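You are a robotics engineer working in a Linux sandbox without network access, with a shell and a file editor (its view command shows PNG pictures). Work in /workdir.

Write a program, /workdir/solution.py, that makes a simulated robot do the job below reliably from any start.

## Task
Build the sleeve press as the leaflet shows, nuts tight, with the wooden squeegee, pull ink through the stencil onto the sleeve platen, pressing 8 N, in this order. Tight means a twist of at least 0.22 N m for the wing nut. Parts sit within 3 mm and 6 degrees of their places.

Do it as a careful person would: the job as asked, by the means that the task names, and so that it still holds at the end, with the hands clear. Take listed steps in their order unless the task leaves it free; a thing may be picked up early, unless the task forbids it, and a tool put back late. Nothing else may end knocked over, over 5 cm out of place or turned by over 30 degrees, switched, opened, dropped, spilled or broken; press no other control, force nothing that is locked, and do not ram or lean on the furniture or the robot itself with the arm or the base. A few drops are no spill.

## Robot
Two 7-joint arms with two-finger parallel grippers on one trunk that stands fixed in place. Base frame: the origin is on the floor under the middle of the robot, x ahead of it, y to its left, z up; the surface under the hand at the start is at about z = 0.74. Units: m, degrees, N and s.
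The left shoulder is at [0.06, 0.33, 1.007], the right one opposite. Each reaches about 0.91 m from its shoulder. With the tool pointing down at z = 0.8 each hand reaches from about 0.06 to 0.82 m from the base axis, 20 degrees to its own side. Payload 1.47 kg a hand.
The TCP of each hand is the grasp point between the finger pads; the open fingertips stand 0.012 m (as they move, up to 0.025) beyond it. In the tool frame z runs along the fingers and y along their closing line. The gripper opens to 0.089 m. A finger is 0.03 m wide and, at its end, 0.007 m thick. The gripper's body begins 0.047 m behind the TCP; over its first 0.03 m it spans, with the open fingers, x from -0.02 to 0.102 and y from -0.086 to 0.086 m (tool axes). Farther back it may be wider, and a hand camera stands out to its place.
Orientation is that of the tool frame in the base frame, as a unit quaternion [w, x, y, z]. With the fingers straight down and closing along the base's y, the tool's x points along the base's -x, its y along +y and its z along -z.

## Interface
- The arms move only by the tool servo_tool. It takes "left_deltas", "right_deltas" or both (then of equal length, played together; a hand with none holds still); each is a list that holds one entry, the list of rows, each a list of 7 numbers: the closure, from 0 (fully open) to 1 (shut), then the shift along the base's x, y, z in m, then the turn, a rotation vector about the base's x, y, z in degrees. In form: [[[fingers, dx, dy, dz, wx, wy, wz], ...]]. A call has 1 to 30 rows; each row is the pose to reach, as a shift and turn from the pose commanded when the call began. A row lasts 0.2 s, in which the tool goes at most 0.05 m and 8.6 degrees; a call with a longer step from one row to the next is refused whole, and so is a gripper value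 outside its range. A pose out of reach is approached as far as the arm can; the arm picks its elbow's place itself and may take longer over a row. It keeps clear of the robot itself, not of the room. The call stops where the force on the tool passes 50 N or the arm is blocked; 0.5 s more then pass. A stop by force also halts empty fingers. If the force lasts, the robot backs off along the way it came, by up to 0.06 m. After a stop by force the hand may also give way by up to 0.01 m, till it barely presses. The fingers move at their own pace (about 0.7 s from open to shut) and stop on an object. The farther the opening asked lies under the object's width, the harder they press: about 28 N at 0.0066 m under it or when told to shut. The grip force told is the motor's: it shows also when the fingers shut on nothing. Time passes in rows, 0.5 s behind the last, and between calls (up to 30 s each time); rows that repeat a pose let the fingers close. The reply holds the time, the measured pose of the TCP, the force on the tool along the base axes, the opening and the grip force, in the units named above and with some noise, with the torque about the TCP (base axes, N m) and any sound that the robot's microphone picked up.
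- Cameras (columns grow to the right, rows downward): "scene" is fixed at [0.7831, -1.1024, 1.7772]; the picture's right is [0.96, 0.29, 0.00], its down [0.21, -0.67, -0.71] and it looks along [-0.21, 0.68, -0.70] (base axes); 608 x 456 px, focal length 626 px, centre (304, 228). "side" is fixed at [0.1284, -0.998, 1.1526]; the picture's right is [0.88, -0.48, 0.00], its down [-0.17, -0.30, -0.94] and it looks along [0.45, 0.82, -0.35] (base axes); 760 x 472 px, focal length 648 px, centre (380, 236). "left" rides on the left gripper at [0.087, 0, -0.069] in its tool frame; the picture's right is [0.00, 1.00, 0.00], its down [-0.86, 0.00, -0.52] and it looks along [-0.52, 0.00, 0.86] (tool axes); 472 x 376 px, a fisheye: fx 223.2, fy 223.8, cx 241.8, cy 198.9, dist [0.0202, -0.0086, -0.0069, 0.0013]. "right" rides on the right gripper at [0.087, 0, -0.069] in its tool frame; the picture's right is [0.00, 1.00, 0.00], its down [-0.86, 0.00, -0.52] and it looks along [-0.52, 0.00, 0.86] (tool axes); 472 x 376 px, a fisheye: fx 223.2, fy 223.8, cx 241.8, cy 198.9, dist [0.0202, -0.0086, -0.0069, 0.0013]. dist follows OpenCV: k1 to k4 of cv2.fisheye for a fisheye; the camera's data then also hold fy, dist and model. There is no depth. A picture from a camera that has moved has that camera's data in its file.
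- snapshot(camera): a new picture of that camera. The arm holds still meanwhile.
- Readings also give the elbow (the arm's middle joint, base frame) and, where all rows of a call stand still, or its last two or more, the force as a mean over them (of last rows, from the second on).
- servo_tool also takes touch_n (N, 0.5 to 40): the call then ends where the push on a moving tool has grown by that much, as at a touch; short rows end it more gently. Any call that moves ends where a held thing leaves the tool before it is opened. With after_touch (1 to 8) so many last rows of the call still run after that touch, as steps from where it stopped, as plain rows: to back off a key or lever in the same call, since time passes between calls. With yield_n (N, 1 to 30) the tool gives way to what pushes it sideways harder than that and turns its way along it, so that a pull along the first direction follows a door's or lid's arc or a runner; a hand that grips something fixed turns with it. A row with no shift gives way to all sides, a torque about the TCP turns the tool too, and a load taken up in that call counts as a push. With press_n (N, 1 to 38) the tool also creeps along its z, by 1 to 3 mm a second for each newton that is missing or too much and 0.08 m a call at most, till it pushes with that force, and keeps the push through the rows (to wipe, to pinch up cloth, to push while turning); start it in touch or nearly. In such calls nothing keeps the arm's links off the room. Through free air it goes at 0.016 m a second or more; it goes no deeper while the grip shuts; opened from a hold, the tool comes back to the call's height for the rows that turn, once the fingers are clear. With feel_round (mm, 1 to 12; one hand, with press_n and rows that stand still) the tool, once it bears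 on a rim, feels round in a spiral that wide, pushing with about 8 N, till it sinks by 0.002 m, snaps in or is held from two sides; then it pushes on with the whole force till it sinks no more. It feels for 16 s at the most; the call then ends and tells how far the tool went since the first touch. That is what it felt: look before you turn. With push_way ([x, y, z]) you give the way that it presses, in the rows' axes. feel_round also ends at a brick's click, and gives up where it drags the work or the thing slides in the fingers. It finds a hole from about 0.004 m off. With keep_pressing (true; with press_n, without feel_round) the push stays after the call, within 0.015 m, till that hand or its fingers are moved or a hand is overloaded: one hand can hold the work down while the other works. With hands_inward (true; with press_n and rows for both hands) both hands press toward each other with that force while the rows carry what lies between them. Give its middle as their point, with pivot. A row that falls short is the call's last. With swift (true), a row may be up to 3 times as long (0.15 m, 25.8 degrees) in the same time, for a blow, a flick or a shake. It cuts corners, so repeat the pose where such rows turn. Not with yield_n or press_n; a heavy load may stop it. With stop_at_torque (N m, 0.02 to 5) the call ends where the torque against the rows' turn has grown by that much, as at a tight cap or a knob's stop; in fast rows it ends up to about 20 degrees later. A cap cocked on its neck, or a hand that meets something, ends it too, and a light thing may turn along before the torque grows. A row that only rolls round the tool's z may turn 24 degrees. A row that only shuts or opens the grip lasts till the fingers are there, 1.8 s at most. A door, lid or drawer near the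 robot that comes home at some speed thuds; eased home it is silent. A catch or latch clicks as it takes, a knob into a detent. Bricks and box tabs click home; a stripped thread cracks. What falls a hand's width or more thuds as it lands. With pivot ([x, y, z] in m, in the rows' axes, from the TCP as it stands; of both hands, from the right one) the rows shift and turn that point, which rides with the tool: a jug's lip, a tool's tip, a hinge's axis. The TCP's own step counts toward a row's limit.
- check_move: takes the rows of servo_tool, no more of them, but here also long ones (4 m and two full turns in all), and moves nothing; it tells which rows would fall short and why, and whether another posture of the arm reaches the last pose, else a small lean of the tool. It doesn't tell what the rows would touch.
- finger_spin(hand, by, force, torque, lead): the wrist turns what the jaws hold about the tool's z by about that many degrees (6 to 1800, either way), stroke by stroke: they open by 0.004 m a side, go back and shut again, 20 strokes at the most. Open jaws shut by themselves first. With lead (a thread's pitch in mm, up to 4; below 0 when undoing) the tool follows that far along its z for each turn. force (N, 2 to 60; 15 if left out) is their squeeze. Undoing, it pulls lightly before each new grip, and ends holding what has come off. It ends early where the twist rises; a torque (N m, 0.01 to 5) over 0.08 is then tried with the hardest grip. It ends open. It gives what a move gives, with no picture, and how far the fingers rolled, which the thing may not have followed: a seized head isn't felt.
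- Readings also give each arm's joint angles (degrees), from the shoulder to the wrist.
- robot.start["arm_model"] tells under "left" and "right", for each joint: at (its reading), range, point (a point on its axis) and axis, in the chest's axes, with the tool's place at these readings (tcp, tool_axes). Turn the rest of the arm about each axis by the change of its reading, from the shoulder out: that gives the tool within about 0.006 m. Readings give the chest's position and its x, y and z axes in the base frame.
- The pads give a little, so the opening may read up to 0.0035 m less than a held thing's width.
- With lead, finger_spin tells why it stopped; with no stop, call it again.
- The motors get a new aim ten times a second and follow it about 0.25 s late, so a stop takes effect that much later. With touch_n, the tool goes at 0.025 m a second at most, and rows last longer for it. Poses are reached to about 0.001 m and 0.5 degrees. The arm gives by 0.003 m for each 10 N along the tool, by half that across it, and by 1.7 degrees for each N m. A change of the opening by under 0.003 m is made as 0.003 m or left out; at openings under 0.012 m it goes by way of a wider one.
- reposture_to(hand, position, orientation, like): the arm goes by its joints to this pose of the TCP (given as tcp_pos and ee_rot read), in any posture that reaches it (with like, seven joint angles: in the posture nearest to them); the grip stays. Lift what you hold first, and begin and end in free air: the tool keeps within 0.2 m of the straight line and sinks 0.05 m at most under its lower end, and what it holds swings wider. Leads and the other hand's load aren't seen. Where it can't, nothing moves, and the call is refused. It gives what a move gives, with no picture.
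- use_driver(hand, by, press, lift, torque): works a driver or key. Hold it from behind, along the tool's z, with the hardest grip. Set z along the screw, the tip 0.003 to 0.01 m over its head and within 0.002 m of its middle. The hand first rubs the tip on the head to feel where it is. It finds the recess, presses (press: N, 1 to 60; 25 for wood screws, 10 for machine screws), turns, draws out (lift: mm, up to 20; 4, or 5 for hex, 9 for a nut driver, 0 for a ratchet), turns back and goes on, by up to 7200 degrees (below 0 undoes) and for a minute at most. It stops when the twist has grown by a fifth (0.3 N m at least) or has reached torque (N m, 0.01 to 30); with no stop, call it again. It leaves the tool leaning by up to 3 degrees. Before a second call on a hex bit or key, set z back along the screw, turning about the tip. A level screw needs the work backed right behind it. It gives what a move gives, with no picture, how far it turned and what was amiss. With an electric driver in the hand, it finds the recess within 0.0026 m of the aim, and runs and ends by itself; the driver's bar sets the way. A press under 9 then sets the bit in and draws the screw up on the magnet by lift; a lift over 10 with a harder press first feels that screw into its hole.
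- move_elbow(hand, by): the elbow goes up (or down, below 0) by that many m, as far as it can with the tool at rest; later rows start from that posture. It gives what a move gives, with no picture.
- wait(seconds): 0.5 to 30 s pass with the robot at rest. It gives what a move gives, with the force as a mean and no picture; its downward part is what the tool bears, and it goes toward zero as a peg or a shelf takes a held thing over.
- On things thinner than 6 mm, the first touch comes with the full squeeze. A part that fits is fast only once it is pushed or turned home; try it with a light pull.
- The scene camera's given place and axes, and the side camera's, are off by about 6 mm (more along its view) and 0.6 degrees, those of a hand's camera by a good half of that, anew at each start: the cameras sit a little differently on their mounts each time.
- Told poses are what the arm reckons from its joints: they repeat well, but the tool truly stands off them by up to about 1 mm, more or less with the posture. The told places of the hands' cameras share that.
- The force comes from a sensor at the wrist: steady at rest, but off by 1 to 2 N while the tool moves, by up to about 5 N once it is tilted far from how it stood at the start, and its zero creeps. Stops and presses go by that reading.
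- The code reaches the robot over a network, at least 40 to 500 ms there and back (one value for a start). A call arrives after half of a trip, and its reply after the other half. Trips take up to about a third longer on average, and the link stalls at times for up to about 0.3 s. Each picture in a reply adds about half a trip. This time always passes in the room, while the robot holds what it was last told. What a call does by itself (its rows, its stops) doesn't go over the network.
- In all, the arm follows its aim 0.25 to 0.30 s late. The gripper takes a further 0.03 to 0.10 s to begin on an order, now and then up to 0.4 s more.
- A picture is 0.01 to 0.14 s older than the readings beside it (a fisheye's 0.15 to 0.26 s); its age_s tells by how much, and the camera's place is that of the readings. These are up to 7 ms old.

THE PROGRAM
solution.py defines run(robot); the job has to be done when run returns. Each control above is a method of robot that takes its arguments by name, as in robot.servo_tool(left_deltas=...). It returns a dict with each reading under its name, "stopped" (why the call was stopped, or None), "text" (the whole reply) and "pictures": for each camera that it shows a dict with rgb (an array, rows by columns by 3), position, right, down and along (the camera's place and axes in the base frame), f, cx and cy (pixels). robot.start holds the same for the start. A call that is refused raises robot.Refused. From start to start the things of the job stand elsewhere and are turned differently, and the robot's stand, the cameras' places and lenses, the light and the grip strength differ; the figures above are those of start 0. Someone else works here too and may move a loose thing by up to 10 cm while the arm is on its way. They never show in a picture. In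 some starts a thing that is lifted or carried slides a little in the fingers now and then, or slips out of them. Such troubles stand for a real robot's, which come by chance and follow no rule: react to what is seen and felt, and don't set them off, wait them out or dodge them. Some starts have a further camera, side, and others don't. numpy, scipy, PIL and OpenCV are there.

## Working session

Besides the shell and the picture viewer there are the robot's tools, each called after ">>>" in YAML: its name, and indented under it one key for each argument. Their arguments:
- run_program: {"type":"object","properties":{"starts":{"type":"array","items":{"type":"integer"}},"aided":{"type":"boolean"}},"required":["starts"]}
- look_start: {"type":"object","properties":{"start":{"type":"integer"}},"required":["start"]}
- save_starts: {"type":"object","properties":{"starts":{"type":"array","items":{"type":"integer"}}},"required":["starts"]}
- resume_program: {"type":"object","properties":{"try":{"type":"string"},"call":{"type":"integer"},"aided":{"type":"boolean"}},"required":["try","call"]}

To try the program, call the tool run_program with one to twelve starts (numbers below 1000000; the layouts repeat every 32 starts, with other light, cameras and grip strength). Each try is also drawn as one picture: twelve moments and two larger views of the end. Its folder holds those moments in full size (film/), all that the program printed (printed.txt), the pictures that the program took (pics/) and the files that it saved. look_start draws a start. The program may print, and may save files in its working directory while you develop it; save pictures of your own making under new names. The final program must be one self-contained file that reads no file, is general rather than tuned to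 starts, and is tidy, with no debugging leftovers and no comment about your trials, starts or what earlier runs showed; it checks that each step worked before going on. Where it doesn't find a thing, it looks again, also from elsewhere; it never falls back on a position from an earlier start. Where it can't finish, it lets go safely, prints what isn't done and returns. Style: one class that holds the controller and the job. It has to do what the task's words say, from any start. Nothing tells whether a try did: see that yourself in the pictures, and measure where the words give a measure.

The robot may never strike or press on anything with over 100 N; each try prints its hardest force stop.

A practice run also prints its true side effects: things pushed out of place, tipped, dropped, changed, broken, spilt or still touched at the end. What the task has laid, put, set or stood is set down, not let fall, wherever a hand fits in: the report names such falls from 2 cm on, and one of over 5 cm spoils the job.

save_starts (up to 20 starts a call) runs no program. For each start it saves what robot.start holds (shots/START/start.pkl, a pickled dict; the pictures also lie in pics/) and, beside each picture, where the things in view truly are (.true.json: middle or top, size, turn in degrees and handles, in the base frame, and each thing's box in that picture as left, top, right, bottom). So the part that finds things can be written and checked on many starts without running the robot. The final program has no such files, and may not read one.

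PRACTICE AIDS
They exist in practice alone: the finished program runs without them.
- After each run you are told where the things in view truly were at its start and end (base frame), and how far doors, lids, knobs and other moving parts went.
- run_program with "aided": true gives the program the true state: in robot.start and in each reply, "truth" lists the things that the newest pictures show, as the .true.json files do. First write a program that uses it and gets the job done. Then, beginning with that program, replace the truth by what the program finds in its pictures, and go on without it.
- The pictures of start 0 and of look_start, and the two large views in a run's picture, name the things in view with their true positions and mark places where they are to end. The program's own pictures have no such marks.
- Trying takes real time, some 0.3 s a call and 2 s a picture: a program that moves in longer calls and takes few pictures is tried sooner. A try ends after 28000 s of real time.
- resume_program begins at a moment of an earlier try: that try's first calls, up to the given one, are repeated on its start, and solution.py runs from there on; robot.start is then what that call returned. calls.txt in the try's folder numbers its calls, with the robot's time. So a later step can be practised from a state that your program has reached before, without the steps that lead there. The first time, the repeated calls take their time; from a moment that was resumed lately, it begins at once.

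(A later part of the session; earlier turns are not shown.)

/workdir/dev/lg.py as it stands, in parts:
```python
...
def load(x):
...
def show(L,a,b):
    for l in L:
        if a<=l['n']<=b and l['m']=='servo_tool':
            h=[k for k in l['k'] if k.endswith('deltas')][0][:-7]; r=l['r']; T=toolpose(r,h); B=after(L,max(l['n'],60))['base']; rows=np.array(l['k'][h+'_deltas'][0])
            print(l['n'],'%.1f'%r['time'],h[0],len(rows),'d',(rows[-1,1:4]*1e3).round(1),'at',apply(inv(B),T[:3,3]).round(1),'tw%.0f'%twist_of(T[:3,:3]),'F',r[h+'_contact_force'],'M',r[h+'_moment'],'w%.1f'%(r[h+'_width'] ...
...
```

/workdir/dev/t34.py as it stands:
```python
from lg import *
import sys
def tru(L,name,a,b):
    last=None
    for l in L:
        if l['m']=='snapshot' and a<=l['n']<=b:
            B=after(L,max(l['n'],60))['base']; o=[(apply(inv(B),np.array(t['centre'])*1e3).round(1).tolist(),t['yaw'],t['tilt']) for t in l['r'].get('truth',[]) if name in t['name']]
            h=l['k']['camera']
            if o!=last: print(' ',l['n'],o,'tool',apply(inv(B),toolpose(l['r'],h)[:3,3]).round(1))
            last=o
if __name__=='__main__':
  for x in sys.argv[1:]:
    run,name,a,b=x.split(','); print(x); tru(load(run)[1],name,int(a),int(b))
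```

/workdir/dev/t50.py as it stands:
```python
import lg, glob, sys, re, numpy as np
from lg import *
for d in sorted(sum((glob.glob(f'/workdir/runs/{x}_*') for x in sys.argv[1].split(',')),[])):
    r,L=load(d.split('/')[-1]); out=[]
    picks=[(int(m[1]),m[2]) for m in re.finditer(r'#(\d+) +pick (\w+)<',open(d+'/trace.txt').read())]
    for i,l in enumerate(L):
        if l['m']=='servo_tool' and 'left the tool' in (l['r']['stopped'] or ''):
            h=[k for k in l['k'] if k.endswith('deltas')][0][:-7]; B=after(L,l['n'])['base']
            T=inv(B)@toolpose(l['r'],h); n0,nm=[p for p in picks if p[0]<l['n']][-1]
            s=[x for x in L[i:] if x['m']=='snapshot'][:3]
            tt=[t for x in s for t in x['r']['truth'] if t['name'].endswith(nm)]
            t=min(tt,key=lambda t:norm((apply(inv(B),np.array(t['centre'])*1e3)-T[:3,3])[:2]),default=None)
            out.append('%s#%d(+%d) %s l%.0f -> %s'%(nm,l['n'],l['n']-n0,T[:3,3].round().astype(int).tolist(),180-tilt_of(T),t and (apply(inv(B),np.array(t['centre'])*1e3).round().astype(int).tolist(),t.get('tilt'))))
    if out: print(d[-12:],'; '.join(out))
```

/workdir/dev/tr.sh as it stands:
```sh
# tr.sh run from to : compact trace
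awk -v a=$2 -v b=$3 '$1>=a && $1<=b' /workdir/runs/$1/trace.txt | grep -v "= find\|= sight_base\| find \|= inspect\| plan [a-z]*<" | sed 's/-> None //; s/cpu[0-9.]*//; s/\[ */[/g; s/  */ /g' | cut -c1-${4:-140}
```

>>> run_program:
  starts: [451,452,453,454,455,456,457,458,459,460,461,462]
  aided: true

```text
start 451: the program ran to its end; ended at 1862 s after 927 calls; force stops 0; side effects: none; picture: runs/033_start451/film.png
truly, at the start (base frame, m): rail spacer middle [0.317, -0.3, 0.761], turned -170.0 degrees; rail washer middle [0.531, -0.305, 0.762], turned -90.0 degrees; rail spacer middle [0.44, -0.318, 0.761], turned 162.0 degrees; rail washer middle [0.531, -0.361, 0.762], turned -90.0 degrees; register rail middle [0.596, -0.245, 0.762], turned -90.0 degrees; platen riser middle [0.487, -0.31, 0.761], turned 0.0 degrees; sleeve platen middle [0.471, -0.148, 0.758], turned -90.0 degrees; sleeve screen middle [0.515, 0.415, 0.769], turned -90.0 degrees; wing nut middle [0.297, -0.086, 0.749], turned 128.0 degrees; screen pad middle [0.335, 0.24, 0.767], turned 169.0 degrees; wing nut middle [0.382, -0.28, 0.76], turned -74.0 degrees; screen pad middle [0.368, 0.49, 0.767], turned -122.0 degrees; register fork middle [0.349, 0.362, 0.76], turned -73.0 degrees; wooden squeegee middle [0.449, 0.271, 0.789], turned 142.0 degrees; press base middle [0.471, 0.06, 0.783], turned -90.0 degrees; press board middle [0.471, 0.06, 0.755], turned -90.0 degrees
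truly, at the end (base frame, m): rail spacer middle [0.576, 0.165, 0.779], turned -174.0 degrees; rail washer middle [0.576, -0.046, 0.802], turned -90.0 degrees; rail spacer middle [0.575, -0.045, 0.779], turned 165.0 degrees; rail washer middle [0.576, 0.164, 0.802], turned -61.0 degrees; register rail middle [0.576, 0.059, 0.798], turned -90.0 degrees; platen riser middle [0.467, 0.059, 0.779], turned -90.0 degrees; sleeve platen middle [0.466, 0.06, 0.793], turned -90.0 degrees; sleeve screen middle [0.475, 0.06, 0.809], turned -90.0 degrees; wing nut middle [0.576, -0.045, 0.813], turned -124.0 degrees; screen pad middle [0.362, 0.005, 0.792], turned 77.0 degrees; wing nut middle [0.576, 0.165, 0.813], turned -38.0 degrees; screen pad middle [0.362, 0.115, 0.792], turned 121.0 degrees; register fork middle [0.576, 0.059, 0.812], turned 90.0 degrees; wooden squeegee middle [0.449, 0.269, 0.789], turned 144.0 degrees; red t-shirt middle [0.51, -0.637, 0.766], its own corners (two of the hem, then the upper outer ends) [[0.503, -0.655, 0.741], [0.561, -0.621, 0.741], [0.597, -0.599, 0.745], [0.437, -0.703, 0.741]], the middle of its top edge [0.625, -0.636, 0.741], 24% lying open
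wing nut tightened with 0.49 N m
wing nut tightened with 0.56 N m
stroke pulled with 8.9 N; 100% of the print shows
nut:D nut:D platen:D pull:.
t=1862 calls=927 pics=182 cpu=93 mem=274

start 452: the program ran to its end; ended at 1612 s after 939 calls; force stops 0; side effects: none; picture: runs/033_start452/film.png
truly, at the start (base frame, m): rail spacer middle [0.325, 0.036, 0.749], turned 101.0 degrees; rail washer middle [0.581, -0.305, 0.762], turned -90.0 degrees; rail spacer middle [0.395, -0.263, 0.761], turned 85.0 degrees; rail washer middle [0.581, -0.361, 0.762], turned -90.0 degrees; register rail middle [0.646, -0.245, 0.762], turned -90.0 degrees; platen riser middle [0.503, -0.225, 0.761], turned -70.0 degrees; sleeve platen middle [0.521, -0.148, 0.758], turned -90.0 degrees; sleeve screen middle [0.565, 0.415, 0.769], turned -90.0 degrees; wing nut middle [0.385, -0.33, 0.76], turned -28.0 degrees; screen pad middle [0.371, 0.337, 0.767], turned 89.0 degrees; wing nut middle [0.488, -0.401, 0.749], turned 136.0 degrees; screen pad middle [0.355, 0.418, 0.767], turned 125.0 degrees; register fork middle [0.378, 0.516, 0.757], turned -64.0 degrees; wooden squeegee middle [0.442, 0.276, 0.789], turned -95.0 degrees; press base middle [0.521, 0.06, 0.783], turned -90.0 degrees; press board middle [0.521, 0.06, 0.755], turned -90.0 degrees
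truly, at the end (base frame, m): rail spacer middle [0.199, 0.023, 0.055], turned -108.0 degrees; rail washer middle [0.581, -0.305, 0.762], turned -90.0 degrees; rail spacer middle [0.625, -0.045, 0.779], turned 93.0 degrees; rail washer middle [0.581, -0.361, 0.762], turned -90.0 degrees; register rail middle [0.646, -0.245, 0.762], turned -90.0 degrees; platen riser middle [0.503, -0.225, 0.761], turned -70.0 degrees; sleeve platen middle [0.521, -0.148, 0.758], turned -90.0 degrees; sleeve screen middle [0.565, 0.415, 0.769], turned -90.0 degrees; wing nut middle [0.385, -0.33, 0.76], turned -28.0 degrees; screen pad middle [0.371, 0.337, 0.767], turned 89.0 degrees; wing nut middle [0.488, -0.401, 0.749], turned 136.0 degrees; screen pad middle [0.355, 0.418, 0.767], turned 125.0 degrees; register fork middle [0.378, 0.516, 0.757], turned -64.0 degrees; wooden squeegee middle [0.442, 0.276, 0.789], turned -95.0 degrees; red t-shirt middle [0.56, -0.637, 0.766], its own corners (two of the hem, then the upper outer ends) [[0.553, -0.655, 0.741], [0.611, -0.621, 0.741], [0.647, -0.599, 0.745], [0.487, -0.703, 0.741]], the middle of its top edge [0.675, -0.636, 0.741], 24% lying open
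spacer:D........ FAILED
t=1612 calls=939 pics=407 cpu=326 mem=274

start 453: the program ran to its end; ended at 1941 s after 989 calls; force stops 0; side effects: none; picture: runs/033_start453/film.png
truly, at the start (base frame, m): rail spacer middle [0.59, -0.42, 0.761], turned 124.0 degrees; rail washer middle [0.631, -0.405, 0.762], turned -90.0 degrees; rail spacer middle [0.409, -0.33, 0.761], turned -76.0 degrees; rail washer middle [0.631, -0.461, 0.762], turned -90.0 degrees; register rail middle [0.696, -0.345, 0.762], turned -90.0 degrees; platen riser middle [0.571, -0.337, 0.761], turned -90.0 degrees; sleeve platen middle [0.571, -0.248, 0.758], turned -90.0 degrees; sleeve screen middle [0.615, 0.315, 0.769], turned -90.0 degrees; wing nut middle [0.41, -0.389, 0.76], turned 139.0 degrees; screen pad middle [0.427, 0.133, 0.767], turned -19.0 degrees; wing nut middle [0.492, -0.487, 0.76], turned 150.0 degrees; screen pad middle [0.405, 0.357, 0.767], turned -64.0 degrees; register fork middle [0.403, 0.237, 0.758], turned -165.0 degrees; wooden squeegee middle [0.536, 0.145, 0.789], turned 148.0 degrees; press base middle [0.571, -0.04, 0.783], turned -90.0 degrees; press board middle [0.571, -0.04, 0.755], turned -90.0 degrees
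truly, at the end (base frame, m): rail spacer middle [0.676, 0.065, 0.779], turned -163.0 degrees; rail washer middle [0.676, -0.145, 0.802], turned -99.0 degrees; rail spacer middle [0.676, -0.145, 0.779], turned -80.0 degrees; rail washer middle [0.676, 0.065, 0.801], turned -91.0 degrees; register rail middle [0.676, -0.04, 0.798], turned -90.0 degrees; platen riser middle [0.567, -0.04, 0.779], turned -90.0 degrees; sleeve platen middle [0.566, -0.041, 0.793], turned -90.0 degrees; sleeve screen middle [0.575, -0.04, 0.809], turned -90.0 degrees; wing nut middle [0.675, -0.145, 0.813], turned -125.0 degrees; screen pad middle [0.461, -0.095, 0.792], turned 103.0 degrees; wing nut middle [0.676, 0.065, 0.813], turned 156.0 degrees; screen pad middle [0.462, 0.015, 0.792], turned 82.0 degrees; register fork middle [0.676, -0.04, 0.812], turned 90.0 degrees; wooden squeegee middle [0.537, 0.145, 0.789], turned 149.0 degrees
wing nut tightened with 0.49 N m
wing nut tightened with 0.51 N m
stroke pulled with 8.5 N; 98% of the print shows
spacer:. washer:D nut:D fork:..
t=1940 calls=989 pics=194 cpu=106 mem=274

start 454: the program ran to its end; ended at 2065 s after 1051 calls; force stops 0; side effects: none; picture: runs/033_start454/film.png
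truly, at the start (base frame, m): rail spacer middle [0.325, -0.002, 0.749], turned -87.0 degrees; rail washer middle [0.581, -0.305, 0.762], turned -90.0 degrees; rail spacer middle [0.373, -0.369, 0.761], turned 151.0 degrees; rail washer middle [0.581, -0.361, 0.762], turned -90.0 degrees; register rail middle [0.646, -0.245, 0.762], turned -90.0 degrees; platen riser middle [0.503, -0.233, 0.761], turned -90.0 degrees; sleeve platen middle [0.521, -0.148, 0.758], turned -90.0 degrees; sleeve screen middle [0.565, 0.415, 0.769], turned -90.0 degrees; wing nut middle [0.361, -0.205, 0.76], turned 164.0 degrees; screen pad middle [0.42, 0.5, 0.767], turned -131.0 degrees; wing nut middle [0.522, -0.384, 0.76], turned -97.0 degrees; screen pad middle [0.395, 0.355, 0.767], turned 75.0 degrees; register fork middle [0.346, 0.472, 0.757], turned -47.0 degrees; wooden squeegee middle [0.441, 0.278, 0.789], turned 169.0 degrees; press base middle [0.521, 0.06, 0.783], turned -90.0 degrees; press board middle [0.521, 0.06, 0.755], turned -90.0 degrees
truly, at the end (base frame, m): rail spacer middle [0.626, 0.165, 0.779], turned -128.0 degrees; rail washer middle [0.625, -0.045, 0.801], turned -91.0 degrees; rail spacer middle [0.625, -0.045, 0.779], turned 156.0 degrees; rail washer middle [0.625, 0.166, 0.802], turned -61.0 degrees; register rail middle [0.626, 0.06, 0.798], turned -90.0 degrees; platen riser middle [0.516, 0.061, 0.779], turned -90.0 degrees; sleeve platen middle [0.515, 0.06, 0.793], turned -90.0 degrees; sleeve screen middle [0.525, 0.06, 0.809], turned -90.0 degrees; wing nut middle [0.625, -0.045, 0.813], turned 154.0 degrees; screen pad middle [0.411, 0.115, 0.792], turned 116.0 degrees; wing nut middle [0.625, 0.165, 0.813], turned -94.0 degrees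; screen pad middle [0.411, 0.005, 0.792], turned 27.0 degrees; register fork middle [0.626, 0.06, 0.812], turned 90.0 degrees; wooden squeegee middle [0.441, 0.279, 0.789], turned 169.0 degrees; red t-shirt middle [0.56, -0.637, 0.766], its own corners (two of the hem, then the upper outer ends) [[0.552, -0.655, 0.741], [0.611, -0.621, 0.741], [0.647, -0.599, 0.745], [0.487, -0.703, 0.741]], the middle of its top edge [0.675, -0.637, 0.741], 24% lying open
wing nut tightened with 0.64 N m
wing nut tightened with 0.43 N m
stroke pulled with 7.6 N; 97% of the print shows
spacer:. nut:D nut:D pad:D
t=2065 calls=1051 pics=242 cpu=174 mem=273

start 455: the program ran to its end; ended at 1836 s after 945 calls; force stops 0; side effects: none; picture: runs/033_start455/film.png
truly, at the start (base frame, m): rail spacer middle [0.55, -0.368, 0.761], turned -176.0 degrees; rail washer middle [0.631, -0.305, 0.762], turned -90.0 degrees; rail spacer middle [0.408, -0.057, 0.761], turned -86.0 degrees; rail washer middle [0.631, -0.361, 0.762], turned -90.0 degrees; register rail middle [0.696, -0.245, 0.762], turned -90.0 degrees; platen riser middle [0.459, -0.281, 0.761], turned -116.0 degrees; sleeve platen middle [0.571, -0.148, 0.758], turned -90.0 degrees; sleeve screen middle [0.615, 0.415, 0.769], turned -90.0 degrees; wing nut middle [0.578, -0.293, 0.76], turned -179.0 degrees; screen pad middle [0.411, -0.01, 0.767], turned 5.0 degrees; wing nut middle [0.409, -0.171, 0.76], turned -2.0 degrees; screen pad middle [0.453, 0.374, 0.767], turned -55.0 degrees; register fork middle [0.393, 0.323, 0.748], turned -91.0 degrees; wooden squeegee middle [0.561, 0.258, 0.789], turned 87.0 degrees; press base middle [0.571, 0.06, 0.783], turned -90.0 degrees; press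 board middle [0.571, 0.06, 0.755], turned -90.0 degrees
truly, at the end (base frame, m): rail spacer middle [0.676, 0.165, 0.779], turned -120.0 degrees; rail washer middle [0.677, -0.044, 0.802], turned -90.0 degrees; rail spacer middle [0.676, -0.044, 0.779], turned -90.0 degrees; rail washer middle [0.677, 0.166, 0.802], turned -69.0 degrees; register rail middle [0.676, 0.06, 0.798], turned -90.0 degrees; platen riser middle [0.568, 0.061, 0.779], turned -90.0 degrees; sleeve platen middle [0.566, 0.061, 0.793], turned -90.0 degrees; sleeve screen middle [0.576, 0.061, 0.809], turned -90.0 degrees; wing nut middle [0.676, 0.166, 0.813], turned -123.0 degrees; screen pad middle [0.462, 0.005, 0.792], turned -76.0 degrees; wing nut middle [0.676, -0.044, 0.813], turned 51.0 degrees; screen pad middle [0.462, 0.115, 0.792], turned 97.0 degrees; register fork middle [0.676, 0.06, 0.812], turned 90.0 degrees; wooden squeegee middle [0.562, 0.258, 0.789], turned 88.0 degrees
wing nut tightened with 0.52 N m
wing nut tightened with 0.59 N m
stroke pulled with 7.2 N; 99% of the print shows
spacer:D
t=1835 calls=945 pics=173 cpu=94 mem=274

start 456: the program ran to its end; ended at 1710 s after 971 calls; force stops 0; side effects: none; picture: runs/033_start456/film.png
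truly, at the start (base frame, m): rail spacer middle [0.499, -0.426, 0.761], turned -132.0 degrees; rail washer middle [0.631, -0.355, 0.762], turned -90.0 degrees; rail spacer middle [0.518, -0.334, 0.761], turned -163.0 degrees; rail washer middle [0.631, -0.411, 0.762], turned -90.0 degrees; register rail middle [0.758, -0.269, 0.761], turned 3.0 degrees; platen riser middle [0.423, -0.359, 0.761], turned 173.0 degrees; sleeve platen middle [0.498, -0.203, 0.758], turned 88.0 degrees; sleeve screen middle [0.615, 0.365, 0.769], turned -90.0 degrees; wing nut middle [0.57, -0.313, 0.76], turned -50.0 degrees; screen pad middle [0.408, 0.288, 0.767], turned -170.0 degrees; wing nut middle [0.616, -0.169, 0.76], turned 154.0 degrees; screen pad middle [0.477, 0.395, 0.767], turned -116.0 degrees; register fork middle [0.432, 0.208, 0.76], turned -90.0 degrees; wooden squeegee middle [0.611, 0.22, 0.789], turned -90.0 degrees; press base middle [0.571, 0.01, 0.783], turned -90.0 degrees; press board middle [0.571, 0.01, 0.755], turned -90.0 degrees
truly, at the end (base frame, m): rail spacer middle [0.676, 0.113, 0.779], turned -34.0 degrees; rail washer middle [0.675, -0.096, 0.801], turned -89.0 degrees; rail spacer middle [0.675, -0.097, 0.779], turned -163.0 degrees; rail washer middle [0.676, 0.114, 0.801], turned -82.0 degrees; register rail middle [0.675, 0.01, 0.798], turned 90.0 degrees; platen riser middle [0.566, 0.009, 0.779], turned 90.0 degrees; sleeve platen middle [0.566, 0.009, 0.793], turned 90.0 degrees; sleeve screen middle [0.576, 0.008, 0.809], turned -90.0 degrees; wing nut middle [0.675, -0.096, 0.813], turned 153.0 degrees; screen pad middle [0.461, -0.045, 0.792], turned 100.0 degrees; wing nut middle [0.675, 0.114, 0.813], turned -18.0 degrees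; screen pad middle [0.461, 0.065, 0.792], turned 100.0 degrees; register fork middle [0.675, 0.01, 0.811], turned 90.0 degrees; wooden squeegee middle [0.612, 0.22, 0.789], turned -90.0 degrees
wing nut tightened with 0.68 N m
wing nut tightened with 0.48 N m
stroke pulled with 7.9 N; 97% of the print shows
nut:D. nut:. pull:D.
t=1710 calls=971 pics=191 cpu=110 mem=275

start 457: the program ran to its end; ended at 1495 s after 906 calls; force stops 0; side effects: none; picture: runs/033_start457/film.png
truly, at the start (base frame, m): rail spacer middle [0.375, -0.327, 0.761], turned 94.0 degrees; rail washer middle [0.581, -0.305, 0.762], turned -90.0 degrees; rail spacer middle [0.406, -0.13, 0.761], turned -76.0 degrees; rail washer middle [0.581, -0.361, 0.762], turned -90.0 degrees; register rail middle [0.646, -0.245, 0.762], turned -90.0 degrees; platen riser middle [0.489, -0.247, 0.761], turned -110.0 degrees; sleeve platen middle [0.521, -0.148, 0.758], turned -90.0 degrees; sleeve screen middle [0.565, 0.415, 0.769], turned -90.0 degrees; wing nut middle [0.419, -0.342, 0.76], turned 111.0 degrees; screen pad middle [0.359, 0.041, 0.767], turned -166.0 degrees; wing nut middle [0.387, -0.266, 0.76], turned 29.0 degrees; screen pad middle [0.504, 0.242, 0.767], turned 147.0 degrees; register fork middle [0.4, 0.393, 0.76], turned -143.0 degrees; wooden squeegee middle [0.363, 0.289, 0.789], turned -140.0 degrees; press base middle [0.521, 0.06, 0.783], turned -90.0 degrees; press board middle [0.521, 0.06, 0.755], turned -90.0 degrees
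truly, at the end (base frame, m): rail spacer middle [0.626, 0.166, 0.779], turned 61.0 degrees; rail washer middle [0.626, -0.045, 0.801], turned -93.0 degrees; rail spacer middle [0.626, -0.045, 0.779], turned -67.0 degrees; rail washer middle [0.626, 0.165, 0.801], turned -61.0 degrees; register rail middle [0.626, 0.059, 0.798], turned -90.0 degrees; platen riser middle [0.516, 0.061, 0.779], turned -90.0 degrees; sleeve platen middle [0.516, 0.06, 0.793], turned -90.0 degrees; sleeve screen middle [0.526, 0.06, 0.809], turned -90.0 degrees; wing nut middle [0.626, 0.165, 0.813], turned 6.0 degrees; screen pad middle [0.412, 0.005, 0.792], turned -170.0 degrees; wing nut middle [0.626, -0.045, 0.813], turned -16.0 degrees; screen pad middle [0.412, 0.115, 0.792], turned 73.0 degrees; register fork middle [0.626, 0.059, 0.811], turned 90.0 degrees; wooden squeegee middle [0.362, 0.29, 0.789], turned 40.0 degrees; red t-shirt middle [0.56, -0.637, 0.766], its own corners (two of the hem, then the upper outer ends) [[0.553, -0.655, 0.741], [0.611, -0.621, 0.741], [0.647, -0.599, 0.745], [0.487, -0.703, 0.741]], the middle of its top edge [0.675, -0.636, 0.741], 24% lying open
wing nut tightened with 0.44 N m
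wing nut tightened with 0.54 N m
stroke pulled with 8.9 N; 99% of the print shows
rail:D nut:D pull:D
t=1495 calls=906 pics=177 cpu=95 mem=274

start 458: the program ran to its end; ended at 3203 s after 1703 calls; force stops 0; side effects: sp nut0 on the floor; sp pad1 on the floor; picture: runs/033_start458/film.png
truly, at the start (base frame, m): rail spacer middle [0.481, -0.234, 0.761], turned 65.0 degrees; rail washer middle [0.681, -0.405, 0.762], turned -90.0 degrees; rail spacer middle [0.436, -0.033, 0.749], turned 86.0 degrees; rail washer middle [0.681, -0.461, 0.762], turned -90.0 degrees; register rail middle [0.746, -0.345, 0.762], turned -90.0 degrees; platen riser middle [0.468, -0.343, 0.761], turned -26.0 degrees; sleeve platen middle [0.621, -0.248, 0.758], turned -90.0 degrees; sleeve screen middle [0.665, 0.315, 0.769], turned -90.0 degrees; wing nut middle [0.464, -0.443, 0.76], turned -35.0 degrees; screen pad middle [0.604, 0.142, 0.767], turned 0.0 degrees; wing nut middle [0.625, -0.359, 0.76], turned -72.0 degrees; screen pad middle [0.507, 0.201, 0.767], turned -89.0 degrees; register fork middle [0.457, 0.38, 0.758], turned 174.0 degrees; wooden squeegee middle [0.661, 0.17, 0.789], turned -90.0 degrees; press base middle [0.621, -0.04, 0.783], turned -90.0 degrees; press board middle [0.621, -0.04, 0.755], turned -90.0 degrees
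truly, at the end (base frame, m): rail spacer middle [0.725, -0.144, 0.779], turned 58.0 degrees; rail washer middle [0.726, -0.145, 0.802], turned -152.0 degrees; rail spacer middle [0.725, 0.066, 0.779], turned 67.0 degrees; rail washer middle [0.726, 0.065, 0.802], turned -128.0 degrees; register rail middle [0.725, -0.04, 0.798], turned 90.0 degrees; platen riser middle [0.617, -0.04, 0.779], turned -90.0 degrees; sleeve platen middle [0.615, -0.04, 0.793], turned -90.0 degrees; sleeve screen middle [0.665, 0.315, 0.769], turned -90.0 degrees; wing nut middle [0.745, -0.649, 0.01], turned -30.0 degrees; screen pad middle [0.511, -0.095, 0.792], turned 100.0 degrees; wing nut middle [0.611, -0.099, 0.78], turned 84.0 degrees; register fork middle [0.725, -0.04, 0.812], turned 90.0 degrees; wooden squeegee middle [0.661, 0.17, 0.789], turned -90.0 degrees
stopped 'cap'
t=3203 calls=1704 pics=648 cpu=773 mem=274

start 459: the program ran to its end; ended at 3201 s after 1534 calls; force stops 0; side effects: sp squeegee on the floor; picture: runs/033_start459/film.png
truly, at the start (base frame, m): rail spacer middle [0.669, -0.306, 0.749], turned 86.0 degrees; rail washer middle [0.531, -0.305, 0.762], turned -90.0 degrees; rail spacer middle [0.314, -0.004, 0.761], turned 89.0 degrees; rail washer middle [0.531, -0.361, 0.762], turned -90.0 degrees; register rail middle [0.596, -0.245, 0.762], turned -90.0 degrees; platen riser middle [0.502, -0.26, 0.761], turned 88.0 degrees; sleeve platen middle [0.471, -0.148, 0.758], turned -90.0 degrees; sleeve screen middle [0.515, 0.415, 0.769], turned -90.0 degrees; wing nut middle [0.417, -0.333, 0.76], turned 85.0 degrees; screen pad middle [0.306, 0.393, 0.767], turned -107.0 degrees; wing nut middle [0.379, -0.299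, 0.76], turned 105.0 degrees; screen pad middle [0.428, 0.3, 0.767], turned 145.0 degrees; register fork middle [0.441, 0.233, 0.76], turned 18.0 degrees; wooden squeegee middle [0.31, 0.249, 0.789], turned -53.0 degrees; press base middle [0.471, 0.06, 0.783], turned -90.0 degrees; press board middle [0.471, 0.06, 0.755], turned -90.0 degrees
truly, at the end (base frame, m): rail spacer middle [0.576, 0.165, 0.779], turned 125.0 degrees; rail washer middle [0.576, -0.045, 0.801], turned -89.0 degrees; rail spacer middle [0.576, -0.045, 0.779], turned 70.0 degrees; rail washer middle [0.576, 0.165, 0.802], turned -61.0 degrees; register rail middle [0.576, 0.06, 0.798], turned -90.0 degrees; platen riser middle [0.466, 0.061, 0.779], turned 90.0 degrees; sleeve platen middle [0.466, 0.061, 0.793], turned -90.0 degrees; sleeve screen middle [0.475, 0.06, 0.809], turned -90.0 degrees; wing nut middle [0.575, -0.045, 0.813], turned -145.0 degrees; screen pad middle [0.361, 0.115, 0.792], turned 88.0 degrees; wing nut middle [0.575, 0.165, 0.813], turned -73.0 degrees; screen pad middle [0.361, 0.005, 0.792], turned 105.0 degrees; register fork middle [0.576, 0.06, 0.812], turned -90.0 degrees; wooden squeegee middle [0.328, -0.062, 0.011], turned -50.0 degrees; press base middle [0.471, 0.06, 0.783], turned -90.0 degrees; press board middle [0.471, 0.06, 0.755], turned -90.0 degrees
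wing nut tightened with 0.55 N m
wing nut tightened with 0.65 N m
stopped 'cap'
t=3201 calls=1535 pics=450 cpu=363 mem=275

start 460: the program ran to its end; ended at 1774 s after 1115 calls; force stops 0; side effects: none; picture: runs/033_start460/film.png
truly, at the start (base frame, m): rail spacer middle [0.466, -0.464, 0.761], turned 90.0 degrees; rail washer middle [0.581, -0.405, 0.762], turned -90.0 degrees; rail spacer middle [0.431, -0.4, 0.761], turned 157.0 degrees; rail washer middle [0.581, -0.461, 0.762], turned -90.0 degrees; register rail middle [0.646, -0.345, 0.762], turned -90.0 degrees; platen riser middle [0.521, -0.337, 0.761], turned -90.0 degrees; sleeve platen middle [0.521, -0.248, 0.758], turned -90.0 degrees; sleeve screen middle [0.565, 0.315, 0.769], turned -90.0 degrees; wing nut middle [0.498, -0.378, 0.76], turned 10.0 degrees; screen pad middle [0.357, 0.097, 0.767], turned 18.0 degrees; wing nut middle [0.371, -0.408, 0.76], turned -157.0 degrees; screen pad middle [0.46, 0.178, 0.767], turned 68.0 degrees; register fork middle [0.377, 0.306, 0.76], turned -96.0 degrees; wooden squeegee middle [0.371, 0.387, 0.789], turned -16.0 degrees; press base middle [0.521, -0.04, 0.783], turned -90.0 degrees; press board middle [0.521, -0.04, 0.755], turned -90.0 degrees
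truly, at the end (base frame, m): rail spacer middle [0.625, -0.144, 0.779], turned 81.0 degrees; rail washer middle [0.581, -0.405, 0.762], turned -90.0 degrees; rail spacer middle [0.559, -0.234, 0.773], turned 136.0 degrees; rail washer middle [0.581, -0.461, 0.762], turned -90.0 degrees; register rail middle [0.646, -0.345, 0.762], turned -90.0 degrees; platen riser middle [0.521, -0.337, 0.761], turned -90.0 degrees; sleeve platen middle [0.521, -0.248, 0.758], turned -90.0 degrees; sleeve screen middle [0.565, 0.315, 0.769], turned -90.0 degrees; wing nut middle [0.495, -0.378, 0.76], turned 10.0 degrees; screen pad middle [0.36, 0.098, 0.767], turned 18.0 degrees; wing nut middle [0.368, -0.409, 0.759], turned -157.0 degrees; screen pad middle [0.459, 0.178, 0.767], turned 158.0 degrees; register fork middle [0.377, 0.306, 0.76], turned -96.0 degrees; wooden squeegee middle [0.371, 0.387, 0.789], turned -16.0 degrees
spacer:D. spacer:......... FAILED
t=1774 calls=1115 pics=499 cpu=377 mem=274

start 461: the program ran to its end; ended at 1760 s after 972 calls; force stops 0; side effects: none; picture: runs/033_start461/film.png
truly, at the start (base frame, m): rail spacer middle [0.41, -0.036, 0.761], turned 5.0 degrees; rail washer middle [0.631, -0.255, 0.762], turned -90.0 degrees; rail spacer middle [0.761, -0.278, 0.749], turned 104.0 degrees; rail washer middle [0.631, -0.311, 0.762], turned -90.0 degrees; register rail middle [0.696, -0.195, 0.762], turned -90.0 degrees; platen riser middle [0.571, -0.187, 0.761], turned -90.0 degrees; sleeve platen middle [0.571, -0.098, 0.758], turned -90.0 degrees; sleeve screen middle [0.615, 0.465, 0.769], turned -90.0 degrees; wing nut middle [0.525, -0.234, 0.76], turned -18.0 degrees; screen pad middle [0.56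, 0.317, 0.767], turned -147.0 degrees; wing nut middle [0.527, -0.298, 0.76], turned 59.0 degrees; screen pad middle [0.465, 0.32, 0.767], turned -23.0 degrees; register fork middle [0.385, 0.544, 0.751], turned 87.0 degrees; wooden squeegee middle [0.611, 0.32, 0.789], turned -90.0 degrees; press base middle [0.571, 0.11, 0.783], turned -90.0 degrees; press board middle [0.571, 0.11, 0.755], turned -90.0 degrees
truly, at the end (base frame, m): rail washer middle [0.677, 0.005, 0.802], turned -90.0 degrees; rail spacer middle [0.677, 0.005, 0.779], turned -176.0 degrees; rail washer middle [0.676, 0.214, 0.802], turned -53.0 degrees; register rail middle [0.676, 0.111, 0.798], turned -90.0 degrees; platen riser middle [0.567, 0.11, 0.779], turned -90.0 degrees; sleeve platen middle [0.566, 0.11, 0.793], turned -90.0 degrees; sleeve screen middle [0.576, 0.111, 0.809], turned -90.0 degrees; wing nut middle [0.676, 0.215, 0.813], turned 57.0 degrees; screen pad middle [0.462, 0.055, 0.792], turned -114.0 degrees; wing nut middle [0.676, 0.005, 0.813], turned -64.0 degrees; screen pad middle [0.462, 0.165, 0.792], turned 92.0 degrees; register fork middle [0.676, 0.111, 0.812], turned 90.0 degrees; wooden squeegee middle [0.612, 0.32, 0.789], turned -90.0 degrees; red t-shirt middle [0.61, -0.587, 0.766], its own corners (two of the hem, then the upper outer ends) [[0.602, -0.605, 0.741], [0.661, -0.571, 0.741], [0.697, -0.549, 0.745], [0.537, -0.653, 0.741]], the middle of its top edge [0.725, -0.587, 0.741], 24% lying open
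wing nut tightened with 0.46 N m
wing nut tightened with 0.51 N m
stroke pulled with 8.5 N; 97% of the print shows
spacer:D nut:D.D nut:. platen:D
t=1760 calls=972 pics=193 cpu=121 mem=274

start 462: the program ran to its end; ended at 2010 s after 969 calls; force stops 0; side effects: none; picture: runs/033_start462/film.png
truly, at the start (base frame, m): rail spacer middle [0.587, -0.268, 0.761], turned 126.0 degrees; rail washer middle [0.631, -0.255, 0.762], turned -90.0 degrees; rail spacer middle [0.455, -0.205, 0.761], turned -179.0 degrees; rail washer middle [0.631, -0.311, 0.762], turned -90.0 degrees; register rail middle [0.696, -0.195, 0.762], turned -90.0 degrees; platen riser middle [0.512, -0.208, 0.761], turned -10.0 degrees; sleeve platen middle [0.571, -0.098, 0.758], turned -90.0 degrees; sleeve screen middle [0.615, 0.465, 0.769], turned -90.0 degrees; wing nut middle [0.441, -0.319, 0.76], turned 28.0 degrees; screen pad middle [0.463, 0.476, 0.767], turned 116.0 degrees; wing nut middle [0.397, -0.189, 0.75], turned 3.0 degrees; screen pad middle [0.515, 0.307, 0.767], turned 145.0 degrees; register fork middle [0.462, 0.411, 0.76], turned -127.0 degrees; wooden squeegee middle [0.611, 0.32, 0.789], turned -90.0 degrees; press base middle [0.571, 0.11, 0.783], turned -90.0 degrees; press board middle [0.571, 0.11, 0.755], turned -90.0 degrees
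truly, at the end (base frame, m): rail spacer middle [0.676, 0.215, 0.779], turned 124.0 degrees; rail washer middle [0.677, 0.005, 0.802], turned -93.0 degrees; rail spacer middle [0.676, 0.006, 0.779], turned -170.0 degrees; rail washer middle [0.676, 0.216, 0.801], turned -171.0 degrees; register rail middle [0.676, 0.11, 0.798], turned -90.0 degrees; platen riser middle [0.568, 0.111, 0.779], turned -90.0 degrees; sleeve platen middle [0.566, 0.11, 0.793], turned -90.0 degrees; sleeve screen middle [0.577, 0.11, 0.809], turned -90.0 degrees; wing nut middle [0.676, 0.005, 0.813], turned 56.0 degrees; screen pad middle [0.462, 0.165, 0.792], turned 95.0 degrees; wing nut middle [0.676, 0.215, 0.813], turned 16.0 degrees; screen pad middle [0.462, 0.055, 0.792], turned 111.0 degrees; register fork middle [0.676, 0.11, 0.812], turned 90.0 degrees; wooden squeegee middle [0.612, 0.32, 0.789], turned -90.0 degrees; red t-shirt middle [0.61, -0.587, 0.766], its own corners (two of the hem, then the upper outer ends) [[0.602, -0.605, 0.741], [0.661, -0.571, 0.741], [0.697, -0.549, 0.745], [0.537, -0.653, 0.741]], the middle of its top edge [0.725, -0.587, 0.741], 24% lying open
wing nut tightened with 0.41 N m
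wing nut tightened with 0.63 N m
stroke pulled with 8.1 N; 100% of the print shows
washer:D fork:D
t=2010 calls=969 pics=176 cpu=97 mem=273
```

```bash
cd /workdir/dev; for s in 458 459; do echo == $s; grep "SETBACK\|DROP [a-z]" ../runs/033_start$s/trace.txt | cut -c1-110 | awk '{k=$4$5$6$7$8; if(k!=p) print; p=k}' | head -24; done; python3 t50.py 033
```

```text
== 458
 300.4 #153  DROP rail <124.2 -300.4 100.1|14>
 301.8 #154  SETBACK rail DROP
 489.1 #271  DROP nut <32.8 -236.9 96.9|2>
 490.6 #272  SETBACK nut DROP
 527.5 #296  SETBACK nut the grip missed
 535.0 #303  SETBACK nut there is no room for the fingers
 621.0 #338  DROP nut <-146.1 -403.5 105.0|9>
 622.3 #339  SETBACK nut DROP
 629.3 #346  SETBACK nut it is not where it was
 828.7 #446  SETBACK nut something is in the way
 958.0 #506  SETBACK nut there is no room for the fingers
 968.2 #512  SETBACK nut it is not where it was
1179.3 #620  SETBACK nut it is not to be seen
1510.4 #784  SETBACK nut it is not where it was
1713.3 #890  SETBACK nut it is not to be seen
2263.6 #1164  SETBACK nut it is not where it was
2478.0 #1272  SETBACK nut it is not to be seen
2661.3 #1383  SETBACK platen the grip missed
2679.3 #1397  SETBACK platen something is in the way of the fingers
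2707.1 #1414  SETBACK platen the grip missed
2774.6 #1439  SETBACK platen it lies awkwardly
2961.8 #1563  DROP pad <-109.9 134.8 105.7|25>
2963.1 #1564  SETBACK pad DROP
2972.6 #1571  SETBACK pad it is not where it was
== 459
 519.5 #242  DROP nut <-10.0 -247.6 99.6|4>
 521.1 #243  SETBACK nut DROP
 540.7 #256  SETBACK nut there is no room for the fingers
 573.5 #273  SETBACK nut the grip missed
 671.6 #311  DROP nut <92.3 -127.0 98.9|6>
 673.4 #312  SETBACK nut DROP
1051.4 #493  SETBACK nut there is no room for the fingers
1091.1 #513  SETBACK nut stopped in row 1 (right hand): the held thing left the tool; the commanded pose is no
1479.8 #703  DROP fork <33.9 59.6 101.7|5>
1481.4 #704  SETBACK fork DROP
1993.7 #978   DROP squeegee <-153.4 182.4 132.2|6>
1995.3 #979  SETBACK pull DROP
2004.5 #986  SETBACK pull it is not where it was
2277.4 #1101  SETBACK pull it is not to be seen
033_start451 nut#559(+103) [105, 105, 69] l0 -> ([105, 104, 44], 0); fork#625(+32) [104, 1, 86] l0 -> ([105, -2, 42], 0); squeegee#873(+9) [-23, 210, 129] l0 -> ([-22, 210, 20], 0)
033_start453 spacer#110(+10) [38, -290, 103] l6 -> ([25, -370, -9], 0); nut#469(+117) [105, -106, 69] l0 -> ([104, -104, 43], 0); nut#626(+101) [105, 104, 68] l0 -> ([103, 103, 43], 0); fork#731(+36) [102, 0, 83] l0 -> ([105, 1, 42], 0)
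033_start454 nut#459(+105) [104, -106, 68] l0 -> ([105, -106, 43], 0)
033_start455 nut#448(+106) [105, -106, 68] l0 -> ([105, -106, 44], 0); fork#663(+39) [101, 1, 78] l0 -> ([105, -1, 43], 0)
033_start456 nut#387(+104) [104, -105, 68] l0 -> ([105, -106, 43], 0); fork#620(+33) [104, 2, 83] l0 -> ([104, 1, 41], 0)
033_start457 nut#517(+108) [105, 105, 69] l0 -> ([104, 105, 43], 0)
033_start459 nut#477(+106) [105, -104, 69] l0 -> ([105, -106, 43], 0); nut#513(+12) [-3, -112, 87] l7 -> ([0, -101, 8], 90); nut#659(+108) [104, 104, 69] l0 -> ([104, 104, 43], 0)
033_start461 nut#645(+109) [105, 105, 69] l0 -> ([105, 105, 43], 0); fork#690(+33) [106, 1, 78] l0 -> ([105, 0, 42], 0)
033_start462 fork#715(+39) [101, 0, 78] l0 -> ([104, -1, 42], 0)
```

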